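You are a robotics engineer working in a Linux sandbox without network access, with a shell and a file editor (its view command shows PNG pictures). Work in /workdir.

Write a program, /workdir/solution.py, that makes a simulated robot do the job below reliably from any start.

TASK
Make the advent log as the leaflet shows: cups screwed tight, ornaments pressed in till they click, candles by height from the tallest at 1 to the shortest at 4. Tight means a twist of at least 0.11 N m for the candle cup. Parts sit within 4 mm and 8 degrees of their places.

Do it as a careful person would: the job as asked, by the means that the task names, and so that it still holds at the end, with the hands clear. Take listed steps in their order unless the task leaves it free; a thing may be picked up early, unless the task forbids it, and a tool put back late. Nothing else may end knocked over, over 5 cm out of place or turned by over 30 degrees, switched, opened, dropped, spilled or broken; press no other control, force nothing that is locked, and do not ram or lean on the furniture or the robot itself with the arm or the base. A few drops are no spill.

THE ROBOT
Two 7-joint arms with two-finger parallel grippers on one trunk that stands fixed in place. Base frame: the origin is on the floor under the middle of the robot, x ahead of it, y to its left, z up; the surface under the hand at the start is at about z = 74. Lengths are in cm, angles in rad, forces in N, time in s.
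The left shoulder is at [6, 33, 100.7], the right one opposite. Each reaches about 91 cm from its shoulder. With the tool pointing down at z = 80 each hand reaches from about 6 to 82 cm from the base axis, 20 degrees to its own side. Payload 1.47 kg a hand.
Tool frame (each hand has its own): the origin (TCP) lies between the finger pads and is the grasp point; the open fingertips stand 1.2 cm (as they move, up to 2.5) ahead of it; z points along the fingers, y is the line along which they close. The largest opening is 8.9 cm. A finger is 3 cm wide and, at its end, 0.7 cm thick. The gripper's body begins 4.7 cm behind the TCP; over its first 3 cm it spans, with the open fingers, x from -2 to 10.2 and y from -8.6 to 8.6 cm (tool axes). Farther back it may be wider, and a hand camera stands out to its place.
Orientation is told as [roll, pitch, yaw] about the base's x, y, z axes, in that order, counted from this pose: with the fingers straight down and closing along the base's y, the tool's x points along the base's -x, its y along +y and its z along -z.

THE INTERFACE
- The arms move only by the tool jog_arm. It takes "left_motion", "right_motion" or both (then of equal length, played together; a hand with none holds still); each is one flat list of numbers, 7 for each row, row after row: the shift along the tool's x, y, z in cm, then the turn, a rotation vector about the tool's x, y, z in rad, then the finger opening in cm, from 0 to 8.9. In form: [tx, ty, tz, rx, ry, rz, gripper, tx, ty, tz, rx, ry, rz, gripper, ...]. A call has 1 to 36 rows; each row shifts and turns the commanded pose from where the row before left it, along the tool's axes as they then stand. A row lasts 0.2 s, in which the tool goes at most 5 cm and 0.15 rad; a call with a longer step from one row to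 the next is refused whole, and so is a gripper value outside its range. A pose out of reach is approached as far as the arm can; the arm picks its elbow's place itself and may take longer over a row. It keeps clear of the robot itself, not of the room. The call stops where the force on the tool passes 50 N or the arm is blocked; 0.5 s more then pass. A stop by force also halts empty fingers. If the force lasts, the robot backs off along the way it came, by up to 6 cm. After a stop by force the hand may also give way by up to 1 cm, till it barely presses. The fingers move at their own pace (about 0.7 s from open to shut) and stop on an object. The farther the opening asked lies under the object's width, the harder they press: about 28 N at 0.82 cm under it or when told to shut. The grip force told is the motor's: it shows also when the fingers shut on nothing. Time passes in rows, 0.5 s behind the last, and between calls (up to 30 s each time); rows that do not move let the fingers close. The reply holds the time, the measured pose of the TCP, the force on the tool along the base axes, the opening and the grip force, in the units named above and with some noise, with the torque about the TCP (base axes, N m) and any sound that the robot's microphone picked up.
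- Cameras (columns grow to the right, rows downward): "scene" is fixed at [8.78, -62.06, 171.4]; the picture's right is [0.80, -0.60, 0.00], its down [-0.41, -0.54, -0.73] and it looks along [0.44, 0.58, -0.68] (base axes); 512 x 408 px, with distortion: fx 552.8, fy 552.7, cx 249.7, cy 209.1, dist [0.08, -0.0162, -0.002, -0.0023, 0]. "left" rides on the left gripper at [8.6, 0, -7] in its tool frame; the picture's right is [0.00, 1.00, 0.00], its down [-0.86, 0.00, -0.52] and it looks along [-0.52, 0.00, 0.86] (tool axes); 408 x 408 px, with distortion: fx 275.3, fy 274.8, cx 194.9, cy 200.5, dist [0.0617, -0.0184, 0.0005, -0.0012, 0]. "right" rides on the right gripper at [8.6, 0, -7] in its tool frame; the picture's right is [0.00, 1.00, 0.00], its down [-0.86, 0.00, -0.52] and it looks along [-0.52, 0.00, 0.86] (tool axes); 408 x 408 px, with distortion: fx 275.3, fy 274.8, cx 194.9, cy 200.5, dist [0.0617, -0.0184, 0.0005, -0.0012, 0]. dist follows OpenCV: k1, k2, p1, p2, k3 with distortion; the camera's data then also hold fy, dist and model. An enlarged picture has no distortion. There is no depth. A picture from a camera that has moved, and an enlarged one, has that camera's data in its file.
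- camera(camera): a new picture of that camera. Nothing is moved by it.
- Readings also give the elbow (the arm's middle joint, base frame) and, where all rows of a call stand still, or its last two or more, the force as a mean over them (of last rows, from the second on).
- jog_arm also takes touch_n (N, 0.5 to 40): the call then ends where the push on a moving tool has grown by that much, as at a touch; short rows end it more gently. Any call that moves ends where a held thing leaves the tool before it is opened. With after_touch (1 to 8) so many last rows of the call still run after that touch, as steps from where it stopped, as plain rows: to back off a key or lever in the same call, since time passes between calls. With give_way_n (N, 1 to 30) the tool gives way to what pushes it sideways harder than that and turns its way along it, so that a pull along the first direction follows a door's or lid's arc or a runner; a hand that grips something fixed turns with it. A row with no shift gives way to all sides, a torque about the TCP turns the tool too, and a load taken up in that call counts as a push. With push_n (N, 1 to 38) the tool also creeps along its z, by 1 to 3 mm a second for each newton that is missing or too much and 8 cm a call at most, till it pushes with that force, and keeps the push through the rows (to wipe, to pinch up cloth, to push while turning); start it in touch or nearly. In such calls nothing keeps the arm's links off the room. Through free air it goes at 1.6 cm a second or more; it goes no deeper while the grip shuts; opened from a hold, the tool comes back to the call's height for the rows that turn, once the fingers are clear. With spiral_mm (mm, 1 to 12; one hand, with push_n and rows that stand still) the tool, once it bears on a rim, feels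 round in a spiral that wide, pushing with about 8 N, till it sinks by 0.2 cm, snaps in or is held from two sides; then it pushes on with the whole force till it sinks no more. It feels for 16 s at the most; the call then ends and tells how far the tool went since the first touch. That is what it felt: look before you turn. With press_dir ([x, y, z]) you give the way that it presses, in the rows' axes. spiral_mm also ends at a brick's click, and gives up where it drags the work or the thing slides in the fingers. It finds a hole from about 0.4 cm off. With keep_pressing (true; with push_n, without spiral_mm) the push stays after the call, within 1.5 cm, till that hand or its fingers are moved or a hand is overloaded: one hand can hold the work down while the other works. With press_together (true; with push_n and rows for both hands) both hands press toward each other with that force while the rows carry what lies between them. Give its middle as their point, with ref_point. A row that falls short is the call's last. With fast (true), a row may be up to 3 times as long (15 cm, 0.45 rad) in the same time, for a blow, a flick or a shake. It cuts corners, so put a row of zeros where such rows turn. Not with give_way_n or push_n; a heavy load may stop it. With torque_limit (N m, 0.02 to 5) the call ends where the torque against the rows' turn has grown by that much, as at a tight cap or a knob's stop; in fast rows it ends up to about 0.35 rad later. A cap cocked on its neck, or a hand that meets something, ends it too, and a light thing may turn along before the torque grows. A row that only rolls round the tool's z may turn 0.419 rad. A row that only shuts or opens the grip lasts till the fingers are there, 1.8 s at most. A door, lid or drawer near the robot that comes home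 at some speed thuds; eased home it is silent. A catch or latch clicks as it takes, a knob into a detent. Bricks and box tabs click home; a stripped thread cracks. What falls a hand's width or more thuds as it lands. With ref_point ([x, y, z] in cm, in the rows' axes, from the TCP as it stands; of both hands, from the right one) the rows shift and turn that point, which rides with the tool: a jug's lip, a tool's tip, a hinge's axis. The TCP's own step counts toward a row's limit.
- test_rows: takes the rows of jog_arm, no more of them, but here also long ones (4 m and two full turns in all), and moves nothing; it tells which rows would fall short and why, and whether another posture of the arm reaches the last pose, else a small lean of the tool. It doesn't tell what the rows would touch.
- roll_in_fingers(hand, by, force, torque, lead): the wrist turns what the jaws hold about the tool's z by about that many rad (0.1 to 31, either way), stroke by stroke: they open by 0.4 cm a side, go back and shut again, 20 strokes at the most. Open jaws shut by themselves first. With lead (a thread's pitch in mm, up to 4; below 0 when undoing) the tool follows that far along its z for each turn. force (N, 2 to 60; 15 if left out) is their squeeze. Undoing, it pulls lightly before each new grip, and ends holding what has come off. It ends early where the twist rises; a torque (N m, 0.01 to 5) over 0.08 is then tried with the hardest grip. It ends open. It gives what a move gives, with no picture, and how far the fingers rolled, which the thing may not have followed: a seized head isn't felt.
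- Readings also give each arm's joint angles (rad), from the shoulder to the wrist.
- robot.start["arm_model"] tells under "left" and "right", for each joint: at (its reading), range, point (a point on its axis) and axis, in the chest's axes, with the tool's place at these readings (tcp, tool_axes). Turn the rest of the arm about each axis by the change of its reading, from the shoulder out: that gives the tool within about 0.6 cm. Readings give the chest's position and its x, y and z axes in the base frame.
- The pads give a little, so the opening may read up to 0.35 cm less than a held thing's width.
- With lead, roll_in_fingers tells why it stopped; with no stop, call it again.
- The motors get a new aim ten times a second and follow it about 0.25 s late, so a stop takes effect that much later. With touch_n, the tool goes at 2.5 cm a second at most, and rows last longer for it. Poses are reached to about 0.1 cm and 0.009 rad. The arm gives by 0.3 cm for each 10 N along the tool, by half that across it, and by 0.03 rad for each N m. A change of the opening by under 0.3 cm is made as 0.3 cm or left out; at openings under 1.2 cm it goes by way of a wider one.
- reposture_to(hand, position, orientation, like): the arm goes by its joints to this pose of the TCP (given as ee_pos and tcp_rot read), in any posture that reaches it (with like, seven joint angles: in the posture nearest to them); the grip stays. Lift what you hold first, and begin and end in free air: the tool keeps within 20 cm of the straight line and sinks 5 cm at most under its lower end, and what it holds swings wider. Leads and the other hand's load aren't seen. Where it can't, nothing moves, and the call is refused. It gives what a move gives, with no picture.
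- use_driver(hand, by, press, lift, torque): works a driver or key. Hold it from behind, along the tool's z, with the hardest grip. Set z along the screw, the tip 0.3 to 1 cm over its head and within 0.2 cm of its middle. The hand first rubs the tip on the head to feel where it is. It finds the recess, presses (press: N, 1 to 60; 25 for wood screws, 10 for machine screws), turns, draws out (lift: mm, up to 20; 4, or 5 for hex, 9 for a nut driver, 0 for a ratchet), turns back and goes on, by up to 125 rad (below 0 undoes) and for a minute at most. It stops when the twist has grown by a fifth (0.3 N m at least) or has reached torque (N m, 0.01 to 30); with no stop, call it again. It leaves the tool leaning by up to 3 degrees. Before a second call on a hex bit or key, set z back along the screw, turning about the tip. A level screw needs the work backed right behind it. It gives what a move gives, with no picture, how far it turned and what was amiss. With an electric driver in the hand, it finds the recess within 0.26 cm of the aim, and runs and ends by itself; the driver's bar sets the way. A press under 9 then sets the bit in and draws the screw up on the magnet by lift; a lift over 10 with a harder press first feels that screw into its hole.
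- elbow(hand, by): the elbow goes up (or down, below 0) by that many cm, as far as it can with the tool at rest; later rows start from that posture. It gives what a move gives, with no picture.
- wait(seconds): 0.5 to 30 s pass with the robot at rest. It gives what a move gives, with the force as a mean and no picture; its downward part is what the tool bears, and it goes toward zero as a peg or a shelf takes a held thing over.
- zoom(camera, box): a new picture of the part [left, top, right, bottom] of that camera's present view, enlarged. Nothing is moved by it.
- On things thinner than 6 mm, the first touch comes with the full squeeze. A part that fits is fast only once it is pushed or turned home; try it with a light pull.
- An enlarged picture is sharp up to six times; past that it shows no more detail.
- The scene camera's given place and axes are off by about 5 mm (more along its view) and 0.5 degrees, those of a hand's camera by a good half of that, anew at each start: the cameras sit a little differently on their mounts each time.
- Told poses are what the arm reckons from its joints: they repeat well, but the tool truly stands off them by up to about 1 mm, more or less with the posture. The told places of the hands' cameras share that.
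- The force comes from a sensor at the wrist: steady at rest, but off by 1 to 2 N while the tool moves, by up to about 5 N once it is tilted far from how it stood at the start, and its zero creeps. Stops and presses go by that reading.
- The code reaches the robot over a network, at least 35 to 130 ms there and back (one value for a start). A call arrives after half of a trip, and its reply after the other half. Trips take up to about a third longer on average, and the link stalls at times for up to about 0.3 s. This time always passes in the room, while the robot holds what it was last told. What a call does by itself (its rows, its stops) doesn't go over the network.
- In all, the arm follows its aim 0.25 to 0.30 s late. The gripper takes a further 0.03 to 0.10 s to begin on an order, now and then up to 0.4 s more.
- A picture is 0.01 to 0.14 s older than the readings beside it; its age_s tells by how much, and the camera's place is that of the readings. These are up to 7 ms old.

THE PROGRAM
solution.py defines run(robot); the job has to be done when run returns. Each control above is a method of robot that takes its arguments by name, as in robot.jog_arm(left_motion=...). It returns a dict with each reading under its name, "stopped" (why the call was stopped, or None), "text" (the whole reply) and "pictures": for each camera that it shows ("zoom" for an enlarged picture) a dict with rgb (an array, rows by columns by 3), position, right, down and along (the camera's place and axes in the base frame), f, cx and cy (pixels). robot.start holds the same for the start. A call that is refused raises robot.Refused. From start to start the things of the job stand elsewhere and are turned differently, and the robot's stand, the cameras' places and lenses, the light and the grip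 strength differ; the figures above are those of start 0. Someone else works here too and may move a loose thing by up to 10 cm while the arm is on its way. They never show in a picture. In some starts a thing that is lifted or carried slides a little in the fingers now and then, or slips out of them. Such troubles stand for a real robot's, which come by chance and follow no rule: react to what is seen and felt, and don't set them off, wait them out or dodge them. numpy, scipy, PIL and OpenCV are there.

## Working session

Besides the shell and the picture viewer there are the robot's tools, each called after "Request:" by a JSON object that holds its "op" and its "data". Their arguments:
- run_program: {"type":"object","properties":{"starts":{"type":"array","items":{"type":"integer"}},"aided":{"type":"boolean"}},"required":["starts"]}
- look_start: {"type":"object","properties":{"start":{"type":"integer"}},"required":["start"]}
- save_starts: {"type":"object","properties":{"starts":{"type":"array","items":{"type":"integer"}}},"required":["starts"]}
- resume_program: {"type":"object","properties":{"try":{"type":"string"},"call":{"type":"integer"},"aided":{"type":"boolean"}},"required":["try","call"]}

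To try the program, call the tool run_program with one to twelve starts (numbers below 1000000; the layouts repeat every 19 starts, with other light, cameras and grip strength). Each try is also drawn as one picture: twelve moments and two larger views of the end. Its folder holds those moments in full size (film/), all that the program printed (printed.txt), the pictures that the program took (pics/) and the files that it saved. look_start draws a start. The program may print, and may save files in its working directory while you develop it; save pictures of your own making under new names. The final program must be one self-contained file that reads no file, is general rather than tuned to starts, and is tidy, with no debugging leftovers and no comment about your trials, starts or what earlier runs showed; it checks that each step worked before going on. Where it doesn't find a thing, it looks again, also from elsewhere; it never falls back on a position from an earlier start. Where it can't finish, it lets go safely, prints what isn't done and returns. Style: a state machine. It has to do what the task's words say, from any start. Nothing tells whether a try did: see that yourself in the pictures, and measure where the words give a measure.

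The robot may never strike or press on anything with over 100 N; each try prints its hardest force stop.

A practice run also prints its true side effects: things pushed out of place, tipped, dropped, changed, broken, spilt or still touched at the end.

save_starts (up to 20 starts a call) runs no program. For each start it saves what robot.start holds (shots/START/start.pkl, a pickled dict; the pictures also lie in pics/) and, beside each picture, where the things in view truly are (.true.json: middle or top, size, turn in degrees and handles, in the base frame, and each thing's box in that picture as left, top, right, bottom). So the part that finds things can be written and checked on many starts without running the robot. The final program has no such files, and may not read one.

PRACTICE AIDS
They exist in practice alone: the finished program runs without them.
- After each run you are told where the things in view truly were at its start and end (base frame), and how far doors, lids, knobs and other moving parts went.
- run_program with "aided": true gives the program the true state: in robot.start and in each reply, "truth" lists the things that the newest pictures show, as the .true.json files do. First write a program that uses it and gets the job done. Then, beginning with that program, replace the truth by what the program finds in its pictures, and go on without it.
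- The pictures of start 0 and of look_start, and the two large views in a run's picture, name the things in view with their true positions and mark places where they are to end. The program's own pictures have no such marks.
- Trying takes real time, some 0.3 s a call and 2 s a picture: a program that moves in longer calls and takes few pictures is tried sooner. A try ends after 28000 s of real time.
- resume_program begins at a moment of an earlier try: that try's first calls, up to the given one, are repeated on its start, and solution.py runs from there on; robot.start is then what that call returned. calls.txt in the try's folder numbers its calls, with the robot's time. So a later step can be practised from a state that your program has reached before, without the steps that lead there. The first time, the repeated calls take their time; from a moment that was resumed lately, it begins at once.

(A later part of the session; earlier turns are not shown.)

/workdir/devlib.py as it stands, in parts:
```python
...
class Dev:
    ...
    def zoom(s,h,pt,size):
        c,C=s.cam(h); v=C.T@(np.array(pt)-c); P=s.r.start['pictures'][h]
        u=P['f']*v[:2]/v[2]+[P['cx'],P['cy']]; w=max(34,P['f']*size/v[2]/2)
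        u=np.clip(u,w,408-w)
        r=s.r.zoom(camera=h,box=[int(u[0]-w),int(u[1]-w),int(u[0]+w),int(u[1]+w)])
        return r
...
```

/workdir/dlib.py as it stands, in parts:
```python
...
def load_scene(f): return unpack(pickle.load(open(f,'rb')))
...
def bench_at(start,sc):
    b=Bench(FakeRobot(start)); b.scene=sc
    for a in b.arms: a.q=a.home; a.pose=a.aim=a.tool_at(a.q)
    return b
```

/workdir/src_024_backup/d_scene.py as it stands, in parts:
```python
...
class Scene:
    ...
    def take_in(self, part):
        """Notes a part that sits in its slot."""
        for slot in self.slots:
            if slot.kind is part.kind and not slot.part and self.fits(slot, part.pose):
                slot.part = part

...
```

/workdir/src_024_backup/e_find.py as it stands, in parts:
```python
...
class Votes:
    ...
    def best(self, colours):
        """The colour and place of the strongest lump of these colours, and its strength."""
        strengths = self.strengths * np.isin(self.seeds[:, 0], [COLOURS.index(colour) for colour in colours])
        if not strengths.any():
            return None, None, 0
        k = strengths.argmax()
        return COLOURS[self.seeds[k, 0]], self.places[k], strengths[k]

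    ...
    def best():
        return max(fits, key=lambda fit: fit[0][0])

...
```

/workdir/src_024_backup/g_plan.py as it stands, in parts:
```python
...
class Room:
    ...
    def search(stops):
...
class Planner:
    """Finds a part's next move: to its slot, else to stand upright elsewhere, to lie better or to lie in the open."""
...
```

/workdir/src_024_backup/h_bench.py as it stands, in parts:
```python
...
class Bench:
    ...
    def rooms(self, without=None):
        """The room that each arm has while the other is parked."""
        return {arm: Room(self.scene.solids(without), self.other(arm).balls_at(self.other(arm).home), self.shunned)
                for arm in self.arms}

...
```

```bash
cd /workdir && python3 - <<'E'
for run in ('025_start321','024_start303'):
    C=[l.split() for l in open(f'runs/{run}/calls.txt')]
    t=[float(c[1]) for c in C]; n=[c[3] for c in C]
    i=0
    print(run)
    while i<len(C):
        j=i
        while j<len(C) and n[j]=='jog_arm': j+=1
        if j-i>24 and t[j-1]-t[i]>40:
            print(' ',i+1,'-',j,'t',t[i],' '.join('%.1f'%(t[k]-t[k-1]) for k in range(i,j)))
        i=j+1
E
awk '/^SCREW/{n++} n==3' runs/026_start321/dbg.txt | head -48 | grep -v "^  confirm" | sed 's/^ *//; s/stopped in row \([0-9]*\) ([a-z]*)/r\1/; s/(.q., array(.*//' | cut -c1-140
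```

```text
025_start321
  86 - 133 t 132.4 2.5 0.8 1.3 4.4 3.6 1.3 1.0 3.4 0.8 1.0 1.1 3.7 1.2 1.0 1.2 0.9 1.0 1.1 3.7 1.2 1.0 1.2 0.9 1.2 4.4 3.7 1.2 1.0 3.0 0.8 1.3 1.1 3.7 1.2 1.0 1.5 0.8 1.0 4.9 1.0 3.4 0.9 1.0 3.7 1.3 1.0 0.8 1.4
  165 - 342 t 274.6 2.6 0.8 1.0 5.4 1.1 3.6 0.8 1.0 2.2 3.6 1.3 1.0 2.0 0.8 1.1 2.1 3.6 1.3 1.0 1.8 0.8 1.0 5.1 1.0 3.7 0.9 1.0 3.7 1.1 1.2 1.1 2.0 0.8 1.0 3.7 1.2 1.0 0.8 0.9 1.4 1.1 1.2 1.0 0.9 0.8 1.0 1.1 1.2 1.0 0.8 0.8 1.1 1.0 1.2 1.0 0.9 0.8 1.0 1.0 1.2 1.0 0.8 0.9 1.0 1.0 1.2 1.0 0.9 0.8 1.0 1.0 1.2 1.0 0.8 0.9 1.0 0.9 1.2 1.1 0.8 0.8 1.0 0.9 1.3 1.0 0.8 0.8 1.0 0.9 1.3 1.0 0.8 0.8 1.3 0.9 1.2 1.0 0.9 0.8 1.0 0.9 1.3 1.0 0.8 0.8 1.2 0.9 1.3 1.0 0.8 0.8 1.1 0.9 1.2 1.1 0.8 0.8 1.0 1.0 1.2 1.0 0.8 0.8 1.1 0.9 1.3 1.0 0.8 0.8 1.0 1.0 1.2 1.2 0.9 0.8 1.0 0.9 1.3 1.0 0.8 0.8 1.2 1.0 1.3 1.0 0.8 0.8 1.2 1.0 1.2 1.0 0.8 0.9 1.0 0.9 1.2 1.1 0.8 0.8 1.0 0.9 1.3 1.0 0.8 0.8 1.1 0.9 1.2 1.1 0.8 0.8 1.0 0.9 1.3 1.0 0.8 0.8 1.6
  444 - 512 t 619.0 2.7 0.9 1.0 6.7 1.5 4.9 0.9 1.0 5.4 1.0 5.0 0.8 1.0 3.2 3.6 1.2 1.1 3.0 0.8 1.2 6.7 1.0 4.9 0.8 1.0 7.0 1.1 4.7 0.8 1.0 5.6 1.4 4.8 0.8 1.8 7.7 1.1 4.7 0.9 1.3 2.8 1.3 1.0 1.0 0.9 1.2 1.3 1.2 1.0 0.8 0.8 1.3 1.0 1.3 1.0 0.8 0.8 1.2 1.1 1.3 1.0 0.8 0.8 1.3 1.2 1.3 1.0 0.8 1.6
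  624 - 698 t 914.8 2.3 0.8 1.1 4.6 3.6 1.2 1.0 3.7 0.9 1.0 6.6 1.5 3.8 0.8 1.0 5.1 1.0 3.8 0.8 1.4 4.7 1.0 3.8 0.8 1.1 4.7 1.0 3.4 0.8 1.3 3.6 1.2 1.0 1.6 0.9 1.0 5.1 1.0 4.0 0.9 1.0 6.2 1.5 3.9 0.8 1.0 4.3 1.4 3.8 0.9 1.0 2.3 3.8 1.2 1.1 2.2 0.8 1.0 1.4 1.2 1.0 0.8 0.8 1.3 0.9 1.3 1.0 0.8 0.8 1.3 0.9 1.2 1.0 0.9 1.4
024_start303
  87 - 125 t 128.2 2.6 0.7 1.0 5.4 1.0 3.8 0.7 1.2 3.0 3.6 1.2 1.0 2.4 0.9 1.0 4.6 1.0 3.7 0.8 1.0 1.0 3.6 1.2 1.0 1.2 0.8 1.0 3.4 1.1 1.2 0.9 2.4 0.8 1.0 2.9 1.2 1.1 0.8 1.6
  156 - 222 t 251.6 2.5 0.8 1.2 1.1 3.6 1.2 0.9 1.4 0.8 1.0 1.3 3.6 1.2 1.0 1.5 0.8 1.0 1.1 3.6 1.2 1.0 1.2 0.7 1.0 2.0 3.6 1.2 1.0 2.0 0.8 1.2 4.4 3.6 1.2 1.0 3.4 0.7 1.2 4.6 1.0 3.4 0.8 1.0 1.5 0.8 1.2 1.0 1.2 0.8 1.2 2.8 1.2 1.0 0.7 0.8 1.0 1.1 1.2 1.0 0.7 0.8 1.0 1.0 1.2 1.0 0.8 1.4
  254 - 298 t 398.2 2.5 0.8 1.0 1.3 3.6 1.2 1.0 1.3 0.8 1.0 4.7 3.6 1.1 1.0 3.2 0.8 1.0 4.7 1.0 3.6 0.7 1.0 1.2 3.6 1.2 1.0 1.3 0.8 1.0 5.8 1.0 3.2 0.8 1.0 1.2 1.2 1.0 0.7 0.8 1.0 1.0 1.1 1.0 0.8 1.4
  352 - 545 t 559.8 2.5 0.8 1.0 1.4 3.6 1.2 1.0 1.7 0.8 1.0 3.7 3.6 1.2 1.0 2.5 0.8 1.0 1.3 3.6 1.2 1.0 1.4 0.8 1.0 2.1 3.6 1.2 1.0 2.0 0.8 1.4 1.2 3.6 1.2 1.0 1.4 0.8 1.2 5.3 1.0 3.4 0.8 1.0 2.2 0.9 1.2 1.2 1.7 0.8 1.0 1.0 1.2 0.9 0.8 0.8 1.0 0.9 1.2 1.0 0.8 0.8 1.0 1.0 1.1 1.0 0.8 0.8 1.2 0.9 1.2 1.0 0.8 0.8 1.1 1.0 1.1 1.0 0.8 0.8 1.0 0.9 1.2 1.0 0.8 0.8 1.1 1.0 1.3 1.0 0.8 0.8 1.1 1.0 1.1 1.0 0.8 0.8 1.0 0.9 1.2 1.0 0.7 0.9 1.0 0.8 1.2 1.0 0.8 0.8 1.4 0.9 1.2 0.9 0.8 0.8 1.0 0.9 1.2 1.0 0.8 0.8 1.3 1.0 1.1 1.1 0.8 0.7 1.0 1.0 1.2 0.9 0.8 0.8 1.0 0.9 1.2 1.0 0.8 0.8 1.1 0.9 1.2 1.0 0.8 0.8 1.0 0.9 1.2 1.0 0.8 0.8 0.9 1.0 1.2 1.1 0.8 0.8 0.9 0.9 1.2 1.0 0.8 0.8 1.0 0.8 1.2 1.0 0.8 0.8 1.0 0.9 1.2 1.0 0.8 0.8 0.9 1.0 1.2 0.9 0.8 0.8 1.0 0.9 1.2 1.0 0.8 0.8 0.9 1.0 1.2 0.9 0.8 0.8 1.4
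  600 - 758 t 830.1 2.6 0.8 1.0 0.8 0.8 1.2 1.0 0.9 0.8 1.0 1.0 1.1 1.0 0.8 0.9 1.0 0.9 1.4 1.0 0.7 0.8 1.0 1.0 1.1 1.0 0.8 0.8 1.0 0.9 1.2 1.0 0.8 0.8 1.0 0.9 1.2 0.9 0.8 0.8 1.0 0.9 1.1 1.0 0.8 0.8 1.0 0.9 1.2 1.0 0.8 0.8 0.9 1.0 1.2 1.0 0.7 0.8 1.0 0.9 1.2 1.1 0.8 0.8 1.2 0.8 1.2 1.0 0.8 0.8 1.0 0.9 1.1 1.0 0.8 0.8 1.0 0.9 1.2 1.0 0.8 0.8 1.2 0.8 1.2 1.0 0.9 0.8 1.2 0.9 1.2 1.0 0.8 0.8 1.0 0.8 1.2 1.0 0.8 0.8 1.0 0.8 1.2 1.0 0.8 0.8 1.0 0.9 1.2 1.0 0.8 0.8 1.2 0.9 1.2 1.0 0.8 0.8 1.4 0.9 1.2 1.0 0.7 0.8 1.0 1.1 1.2 1.0 0.8 0.8 0.9 1.0 1.2 0.9 0.8 0.8 1.0 0.9 1.2 1.0 0.8 0.8 1.0 0.9 1.1 1.0 0.8 0.8 1.0 0.9 1.2 1.0 0.8 0.8 1.0 0.9 1.1 1.1 0.8 1.3
SCREW t=391 cpu=33
#245 392 rep r  [36.0, -32.91, 105.4] [  0. -24.  20.] F [-0.2, -0.3, 0.6] Tz 0.02 w 8.83 
#246 394 jog l  [72.54, 8.67, 89.03] [ -0.   7. 136.] F [0.0, 0.2, 0.0] Tz -0.01 w 3.96   
#247 397 rep l  [72.9, 7.52, 86.39] [   0.    5. -120.] F [0.2, 0.4, -0.1] Tz 0.0 w 3.96 
#249 399 jog l {'touch_n': 6} [73.12, 7.87, 82.41] [   0.    5. -120.] F [-0.2, 0.3, 0.1] Tz 0.0 w 3.96   
#250 400 jog l  [73.13, 7.85, 82.38] [   0.    5. -120.] F [0.2, 0.2, 0.0] Tz 0.0 w 3.96   
#251 401 jog l  [73.12, 7.86, 82.39] [   0.    5. -120.] F [-0.7, 0.6, 0.0] Tz 0.01 w 2.92   
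#252 407 jog l {'torque_limit': 0.06} [73.27, 8.26, 82.36] [ 0.  5. 79.] F [0.7, 0.0, 0.1] Tz -0.02 w 2.92   
#253 408 jog l  [73.27, 8.27, 82.35] [ 0.  5. 79.] F [0.2, 0.2, -0.1] Tz -0.02 w 4.0   
#254 413 jog l  [73.06, 7.86, 82.34] [   0.    5. -120.] F [0.2, 0.3, -0.6] Tz 0.01 w 4.0   
#255 414 jog l  [73.05, 7.91, 82.47] [   0.    5. -120.] F [0.1, 0.1, 0.2] Tz 0.0 w 4.0   
#256 415 jog l  [73.09, 7.9, 82.5] [   0.    5. -120.] F [1.6, -0.5, 0.4] Tz -0.02 w 2.83   
#257 422 jog l {'torque_limit': 0.06} [73.22, 8.36, 82.45] [-0.  5. 79.] F [4.3, 0.4, 0.1] Tz 0.01 w 2.83   
#258 423 jog l  [73.12, 8.27, 82.43] [-0.  5. 79.] F [0.2, 0.2, 0.1] Tz -0.02 w 4.05   
#259 428 jog l  [73.0, 7.89, 82.36] [   0.    5. -120.] F [0.4, 0.2, 0.3] Tz 0.0 w 4.05   
#260 429 jog l  [72.98, 7.85, 82.54] [   0.    5. -120.] F [0.2, 0.3, 0.0] Tz 0.0 w 4.05   
#261 430 jog l  [73.0, 7.84, 82.56] [   0.    5. -120.] F [0.9, -0.2, 0.1] Tz -0.01 w 2.92   
#262 437 jog l {'torque_limit': 0.06} [73.2, 8.43, 82.5] [-0.  5. 80.] F [3.2, 2.7, 0.1] Tz 0.02 w 2.92   
#263 438 jog l  [73.19, 8.42, 82.49] [-0.  5. 80.] F [0.1, 0.0, 0.0] Tz -0.02 w 4.0   
#264 443 jog l  [72.95, 7.8, 82.49] [   0.    5. -120.] F [0.7, 0.1, 0.1] Tz 0.0 w 4.0   
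#265 444 jog l  [72.95, 7.81, 82.57] [  -0.    5. -120.] F [0.3, 0.0, 0.0] Tz -0.01 w 4.0   
#266 445 jog l  [72.96, 7.8, 82.57] [   0.    5. -120.] F [1.7, -0.4, 0.7] Tz -0.02 w 2.92   
#267 453 jog l {'torque_limit': 0.06} [73.21, 8.51, 82.54] [-0.  5. 80.] F [3.6, 3.3, 0.2] Tz 0.02 w 2.92   
#268 454 jog l  [73.21, 8.51, 82.54] [-0.  5. 80.] F [0.0, 0.1, 0.1] Tz -0.01 w 4.0   
#269 459 jog l  [72.87, 7.82, 82.5] [  -0.    5. -120.] F [0.1, 0.1, 0.0] Tz 0.0 w 4.0   
#270 460 jog l  [72.84, 7.82, 82.54] [   0.    5. -120.] F [0.2, 0.2, 0.2] Tz 0.0 w 4.0   
#271 461 jog l  [72.88, 7.85, 82.56] [   0.    5. -120.] F [1.8, -0.4, 0.4] Tz -0.02 w 2.83   
#272 469 jog l {'torque_limit': 0.06} [73.13, 8.6, 82.54] [-0.  5. 80.] F [3.9, 3.8, 0.2] Tz -0.02 w 2.83   
#273 470 jog l  [73.13, 8.6, 82.54] [-0.  5. 79.] F [0.3, 0.1, 0.2] Tz -0.02 w 4.05   
#274 475 jog l  [72.76, 7.83, 82.59] [  -0.    5. -120.] F [0.5, 0.2, 0.1] Tz 0.01 w 4.05   
#275 476 jog l  [72.76, 7.83, 82.69] [  -0.    5. -120.] F [0.3, 0.2, 0.2] Tz -0.01 w 4.05   
#276 477 jog l  [72.8, 7.81, 82.72] [   0.    5. -120.] F [1.6, -0.5, 0.3] Tz -0.01 w 2.92   
#277 485 jog l {'torque_limit': 0.06} [73.12, 8.68, 82.67] [-0.  4. 80.] F [3.3, 4.7, 0.2] Tz 0.01 w 2.92   
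#278 487 jog l  [73.12, 8.69, 82.66] [-0.  4. 80.] F [0.3, 0.1, 0.2] Tz -0.02 w 4.0   
#279 492 jog l  [72.69, 7.78, 82.67] [   0.    5. -120.] F [0.4, 0.0, 0.2] Tz 0.0 w 4.0   
#280 492 jog l  [72.7, 7.82, 82.64] [  -0.    5. -120.] F [0.2, 0.3, 0.1] Tz 0.0 w 4.0   
#281 493 jog l  [72.71, 7.81, 82.72] [   0.    5. -120.] F [0.0, 0.3, 0.1] Tz -0.01 w 2.92   
#282 496 jog l {'torque_limit': 0.06} [72.51, 8.05, 82.7] [  -0.    5. -155.] F [-0.7, 0.4, 0.1] Tz -0.03 w 2.92  r5: TORQUE 
#283 500 jog l {'torque_limit': 0.13} [72.47, 8.35, 82.69] [ -0.   5. 171.] F [-3.3, 4.3, 1.3] Tz 0.03 w 2.92   
#284 501 jog l  [72.47, 8.35, 82.69] [ -0.   5. 171.] F [-3.3, 4.4, 1.2] Tz 0.04 w 2.92   
#285 502 jog l  [72.47, 8.35, 82.7] [ -0.   5. 171.] F [0.1, 0.2, 0.1] Tz -0.01 w 4.0   
#286 505 jog l  [72.56, 7.98, 82.68] [  -0.    5. -120.] F [0.2, 0.1, -0.2] Tz -0.01 w 4.0   
#287 506 jog l  [73.07, 7.82, 82.34] [  -0.    5. -120.] F [0.3, 0.2, 0.5] Tz 0.0 w 4.0   
#288 507 jog l  [72.91, 7.97, 82.29] [  -1.    5. -120.] F [-4.6, 2.7, 1.7] Tz 0.0 w 2.81   
#289 509 jog l {'torque_limit': 0.06} [72.89, 8.05, 82.27] [  -0.    5. -145.] F [-0.6, 0.5, 0.4] Tz -0.05 w 2.81  r4: TORQUE 
#290 511 jog l {'torque_limit': 0.11} [72.87, 8.09, 82.26] [  -0.    5. -152.] F [0.3, 0.6, 0.1] Tz -0.12 w 2.81  r4: TORQUE 
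#291 512 jog l  [72.87, 8.09, 82.26] [  -0.    5. -152.] F [0.3, 0.5, 0.2] Tz -0.12 w 2.81   
```

```bash
cd /workdir && cat > t60.py <<'E'
import glob,re,sys,numpy as np
def calls(f):
    st=None; cur=[]
    for l in open(f):
        m=re.match(r'([A-Z_]+) t=',l)
        if m:
            if st=='SCREW': yield cur
            st=m.group(1); cur=[]
        m=re.match(r" +#(\d+) \d+ jog (\w) (\{.*?\})? *\[(.*?)\] \[(.*?)\] F \[(.*?)\] Tz ([-\d.]+) w ([\d.]+) *(.*)",l)
        if m:
            lim=re.search(r"torque_limit': ([\d.]+)",m.group(3) or '')
            row=re.search(r'row (\d+)',m.group(9))
            cur.append(dict(n=int(m.group(1)),h=m.group(2),lim=float(lim.group(1)) if lim else None,rot=np.array(m.group(5).split(),float),F=np.array(m.group(6).split(','),float),T=float(m.group(7)),w=float(m.group(8)),row=int(row.group(1)) if row else 0))
if __name__=='__main__':
  hist={}
  for f in sorted(glob.glob('runs/02[136]_start*/dbg.txt')):
    for C in calls(f):
        A=[]
        for i,c in enumerate(C):
            if c['lim'] and C[i-1]['lim']:
                turn=(C[i-1]['rot'][2]-c['rot'][2])%360
                A.append((c['row'],'s%.2f a%.2f lim%.2f r%d %d° stop%.2f rest%.2f F%.0f'%(C[i-3]['T'],C[i-3]['T']-C[i-1]['T'],c['lim'],c['row'],turn,C[i-3]['T']-c['T'],C[i-3]['T']-C[i+1]['T'],np.hypot(*C[i+1]['F'][:2]))))
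        k=sum(a[0]>0 for a in A); hist[k]=hist.get(k,0)+1
        if k>=4:
            print(f[5:17],C[0]['n'],C[-1]['h'],C[-1]['rot'],k)
            for a in [a for a in A if a[0]][:3]+A[-1:]: print('    ',a[1])
  print(sorted(hist.items()))
E
python3 t60.py | tail -62
```

```text
[(0, 4), (1, 124)]
```

```bash
cd /workdir && cat > t61.py <<'E'
from t60 import *
hist={}; out=[]
for f in sorted(glob.glob(sys.argv[1] if len(sys.argv)>1 else 'runs/02[136]_start*/dbg.txt')):
    for C in calls(f):
        A=[]
        for i,c in enumerate(C[:-1]):
            if c['lim'] and C[i+1]['w']<3.5 and not C[i+1]['lim']:
                j=i-3 if C[i-1]['lim'] else i-2; s=C[j]['T']
                turn=(C[i-1]['rot'][2]-c['rot'][2]+180)%360-180
                A.append((c['row'],'a%.2f lim%.2f r%d %d° stop%.2f rest%.2f F%.0f'%(s-C[i-1]['T'],c['lim'],c['row'],turn,s-c['T'],s-C[i+1]['T'],np.hypot(*C[i+1]['F'][:2]))))
        k=sum(a[0]>0 for a in A); hist[k]=hist.get(k,0)+1
        if k>=4:
            out.append('%s #%d %s %s n=%d'%(f[5:17],C[0]['n'],C[-1]['h'],C[-1]['rot'],k))
            out+=['     '+a[1] for a in [a for a in A if a[0]][:3]+A[-1:]]
print('\n'.join(out[-45:])); print(sorted(hist.items()))
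E
python3 t61.py
```

```text
023_start281 #137 r [ 0.  0. 16.] n=4
     a0.03 lim0.13 r4 9° stop0.06 rest0.09 F0
     a-0.03 lim0.16 r5 9° stop0.06 rest0.07 F0
     a-0.01 lim0.16 r2 1° stop0.15 rest0.01 F0
     a0.00 lim0.16 r2 2° stop0.16 rest0.18 F0
023_start284 #82 r [-0. -0. 13.] n=4
     a0.08 lim0.08 r3 2° stop-0.02 rest-0.01 F0
     a0.00 lim0.16 r4 6° stop0.12 rest0.12 F0
     a0.01 lim0.15 r2 1° stop0.11 rest0.11 F1
     a0.00 lim0.16 r3 2° stop0.16 rest0.16 F0
023_start284 #371 r [-0.  0.  7.] n=7
     a0.07 lim0.09 r3 3° stop0.08 rest0.08 F1
     a0.01 lim0.15 r5 10° stop0.11 rest0.13 F2
     a-0.04 lim0.16 r3 6° stop0.09 rest0.12 F1
     a0.01 lim0.15 r2 1° stop0.16 rest0.17 F2
026_start303 #159 l [ -0.  -0. -52.] n=5
     a0.02 lim0.14 r6 12° stop0.11 rest0.13 F0
     a0.00 lim0.16 r3 5° stop0.14 rest0.14 F0
     a-0.01 lim0.16 r3 2° stop0.08 rest0.07 F1
     a0.01 lim0.15 r2 1° stop0.18 rest0.18 F1
026_start317 #238 r [0. 0. 7.] n=5
     a0.04 lim0.12 r3 4° stop0.15 rest0.14 F0
     a-0.01 lim0.16 r3 4° stop0.11 rest0.12 F1
     a0.00 lim0.16 r2 1° stop0.10 rest-0.01 F1
     a0.00 lim0.16 r2 1° stop0.18 rest0.19 F1
026_start318 #159 l [ -0.  -0. -58.] n=5
     a0.09 lim0.07 r3 1° stop0.10 rest0.11 F0
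     a0.03 lim0.13 r3 5° stop0.10 rest0.10 F0
     a0.02 lim0.14 r4 8° stop0.11 rest0.13 F1
     a0.01 lim0.15 r5 9° stop0.14 rest0.16 F0
026_start320 #278 l [  0.  -0. -51.] n=6
     a0.10 lim0.06 r2 0° stop0.13 rest0.13 F0
     a0.00 lim0.16 r4 6° stop0.08 rest0.09 F1
     a0.00 lim0.16 r3 1° stop0.13 rest0.12 F0
     a0.00 lim0.16 r3 1° stop0.16 rest0.15 F0
026_start321 #246 l [   0.    5. -129.] n=10
     a0.05 lim0.11 r4 7° stop0.12 rest0.12 F1
     a0.00 lim0.16 r4 6° stop0.11 rest0.12 F1
     a0.01 lim0.15 r3 5° stop0.10 rest0.10 F2
     a0.01 lim0.15 r5 9° stop0.15 rest0.17 F1
026_start321 #458 r [  0.  15. -92.] n=4
     a0.10 lim0.06 r2 1° stop0.11 rest0.12 F0
     a0.00 lim0.16 r3 6° stop0.10 rest0.12 F0
     a0.00 lim0.16 r3 5° stop0.10 rest0.09 F0
     a-0.02 lim0.16 r3 2° stop0.16 rest0.16 F1
[(1, 21), (2, 38), (3, 46), (4, 8), (5, 9), (6, 2), (7, 1), (8, 1), (10, 1), (16, 1)]
```

```bash
cd /workdir && cat > t62.py <<'E'
from t60 import *
for f in sorted(glob.glob('runs/02[136]_start*/dbg.txt')):
    for C in calls(f):
        A=[]
        for i,c in enumerate(C[:-1]):
            if c['lim'] and C[i+1]['w']<3.5 and not C[i+1]['lim']:
                j=i-3 if C[i-1]['lim'] else i-2; s=C[j]['T']
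                turn=(C[i-1]['rot'][2]-c['rot'][2]+180)%360-180
                A.append((c['row'],'[%.2f r%d %d° %.2f %.2f]'%(s-C[i-1]['T'],c['row'],turn,s-c['T'],s-C[i+1]['T'])))
        k=sum(a[0]>0 for a in A)
        if k>=7: print(f[5:17],C[0]['n'],C[-1]['h'],C[-1]['rot'],' '.join(a[1] for a in A if a[0]))
E
python3 t62.py
```

```text
021_start240 292 r [-0.  0.  4.] [0.04 r6 11° 0.07 0.08] [0.00 r3 6° 0.08 0.10] [0.00 r3 1° 0.10 0.12] [0.01 r2 1° 0.12 0.11] [-0.01 r2 1° 0.07 0.05] [0.01 r2 1° 0.12 0.09] [-0.01 r2 1° 0.10 0.08] [0.00 r2 1° 0.11 0.10] [0.01 r2 1° 0.10 0.09] [-0.04 r2 1° 0.13 0.12] [-0.01 r2 1° 0.12 0.12] [0.01 r2 0° 0.14 0.13] [0.01 r2 0° 0.10 0.12] [0.00 r2 1° 0.09 0.10] [0.00 r2 1° 0.10 0.10] [0.01 r2 1° 0.14 0.14]
021_start246 141 l [  0.  -0. -47.] [0.09 r3 1° 0.10 0.09] [0.01 r3 5° 0.12 0.13] [0.00 r3 2° 0.14 0.13] [0.01 r2 1° 0.01 0.03] [-0.04 r3 2° 0.08 0.08] [-0.02 r3 1° 0.12 0.02] [-0.01 r2 1° 0.14 0.13] [0.00 r2 1° 0.16 0.15]
023_start284 371 r [-0.  0.  7.] [0.07 r3 3° 0.08 0.08] [0.01 r5 10° 0.11 0.13] [-0.04 r3 6° 0.09 0.12] [-0.01 r2 1° 0.12 0.09] [0.00 r2 1° 0.13 0.13] [0.00 r3 1° 0.14 0.12] [0.01 r2 1° 0.16 0.17]
026_start321 246 l [   0.    5. -129.] [0.05 r4 7° 0.12 0.12] [0.00 r4 6° 0.11 0.12] [0.01 r3 5° 0.10 0.10] [0.00 r4 6° 0.08 0.08] [0.00 r4 8° 0.06 0.08] [0.00 r5 8° 0.16 0.02] [-0.01 r5 8° 0.15 0.02] [0.00 r5 8° 0.15 0.13] [-0.01 r5 9° 0.01 0.05] [0.01 r5 9° 0.15 0.17]
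```

```bash
cd /workdir && cat > x5.py <<'E'
import numpy as np
def run(robot):
    s = robot.start
    h = min(('left', 'right'), key=lambda h: s[h + '_ee_pos'][2])
    print(h, s[h + '_ee_pos'], np.degrees(s[h + '_tcp_rot']).round(), s[h + '_width'])
    def jog(rz, w, n=1, **k):
        r = robot.jog_arm(**{h + '_motion': [0, 0, 0, 0, 0, rz, w] * n}, **k)
        snd = [l for l in r['text'].split('\n') if l.startswith('heard')]
        if snd: print('   ', snd)
        return r[h + '_ft_torque'][2], r[h + '_tcp_rot'][2], bool(r['stopped']), bool(snd)
    def attempt(limits):
        jog(0, 4.0); slack, y0, _, _ = jog(0, 4.0, 3)
        t = jog(0, 0)[0]; out = []; crack = False
        for lim in limits:
            a, y, st, c = jog(0.04, 0, 10, torque_limit=float(max(0.03, lim - np.clip(slack - t, 0, 0.2))))
            t, y, _, c2 = jog(0, 0, 3); crack |= c or c2
            out.append('%.2f>%.2f(%.0f%s)' % (lim, slack - t, np.degrees(y0 - y), '' if st else ' nostop'))
        jog(0, 4.0); jog(float(np.clip(y - y0, -0.4, 0.4)), 4.0)
        return ' '.join(out), crack
    for lim in (0.16, 0.19, 0.22, 0.25):
        print(' | '.join(attempt([lim])[0] for _ in range(5)))
    for _ in range(3): print('held on:', attempt([0.16, 0.18, 0.20, 0.22])[0])
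    for lim in (0.3, 0.35, 0.4, 0.5, 0.6, 0.8):
        text, crack = attempt([lim]); print(text)
        if crack: break
E
cp x5.py solution.py; sed -n 226,232p runs/025_start321/calls.txt
```

```text
226 365.4 s jog_arm
227 366.3 s jog_arm
228 367.3 s jog_arm
229 368.3 s jog_arm
230 369.5 s jog_arm
231 370.5 s jog_arm
232 371.4 s jog_arm
```

Request:
{"op": "resume_program", "data": {"try": "025_start321", "call": 228}}

```text
start 321: the program ran to its end; ended at 605 s after 221 calls; force stops 0; side effects: none; picture: runs/027_start321/film.png
truly, at the start (base frame, cm): log slice middle [68.7, 3.2, 76.6], turned -88.0 degrees; tallest candle middle [73.5, 27.7, 80.6], turned 93.0 degrees; tall candle middle [73.8, 21.7, 79.4], turned 93.0 degrees; short candle middle [73.2, 33.7, 78.1], turned 93.0 degrees; shortest candle middle [67.0, 27.4, 76.9], turned 93.0 degrees; candle cup middle [61.6, 34.3, 77.0], turned -61.0 degrees; candle cup middle [61.3, 23.2, 77.0], turned 173.0 degrees; candle cup middle [80.4, -16.4, 75.4], turned -77.0 degrees; candle cup middle [68.0, -22.1, 77.0], turned 100.0 degrees; frosted cone middle [51.0, -13.2, 75.4], turned 176.0 degrees; frosted cone middle [65.8, -27.0, 77.2], turned -90.0 degrees; wooden toadstool middle [51.8, -17.6, 76.3], turned 152.0 degrees; wooden toadstool middle [61.0, -32.4, 75.7], turned -18.0 degrees; star pick middle [72.3, -21.0, 79.9], turned -90.0 degrees; candle board middle [67.0, 27.4, 74.8], turned -87.0 degrees; two-hook tree half middle [70.3, -74.9, 85.0], turned -90.0 degrees
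truly, at the end (base frame, cm): log slice middle [68.6, 3.2, 76.6], turned -89.0 degrees; tallest candle middle [73.5, 27.7, 80.6], turned 93.0 degrees; tall candle middle [73.8, 21.7, 79.4], turned 93.0 degrees; short candle middle [73.2, 33.7, 78.1], turned 93.0 degrees; shortest candle middle [67.0, 27.4, 76.9], turned 93.0 degrees; candle cup middle [61.6, 34.3, 77.0], turned -61.0 degrees; candle cup middle [63.8, 7.8, 79.9], turned 167.0 degrees; candle cup middle [80.4, -16.4, 75.4], turned -77.0 degrees; candle cup middle [64.0, -1.6, 79.9], turned 117.0 degrees; frosted cone middle [51.0, -13.2, 75.4], turned 176.0 degrees; frosted cone middle [65.8, -27.0, 77.2], turned -90.0 degrees; wooden toadstool middle [51.8, -17.6, 76.3], turned 151.0 degrees; wooden toadstool middle [61.0, -32.4, 75.7], turned -18.0 degrees; star pick middle [72.3, -21.0, 79.9], turned -90.0 degrees; pick board middle [65.8, -21.0, 74.8], turned -90.0 degrees; advent log leaflet middle [92.8, 0.5, 87.3], turned -91.0 degrees
left [64.07, -1.57, 82.38] [ -0.   0. -50.] 2.88
0.16>0.00(1) | 0.16>0.03(1) | 0.16>0.01(0) | 0.16>0.05(0) | 0.16>0.03(0)
0.19>0.08(1) | 0.19>0.02(0) | 0.19>0.09(1) | 0.19>0.11(1) | 0.19>0.10(1)
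0.22>0.08(1) | 0.22>0.12(1) | 0.22>0.13(1) | 0.22>0.12(1) | 0.22>0.13(1)
0.25>0.13(1) | 0.25>0.13(2) | 0.25>0.07(2) | 0.25>0.13(2) | 0.25>0.12(2)
held on: 0.16>0.18(1) 0.18>0.15(1) 0.20>0.12(2) 0.22>0.13(2)
held on: 0.16>0.13(1) 0.18>0.15(1) 0.20>0.13(2) 0.22>0.05(2)
held on: 0.16>0.16(1) 0.18>0.15(1) 0.20>0.03(2) 0.22>0.13(3)
0.30>0.02(3)
0.35>0.08(4)
0.40>-0.13(22 nostop)
0.50>-0.14(23 nostop)
0.60>-0.12(23 nostop)
0.80>-0.10(22 nostop)
```

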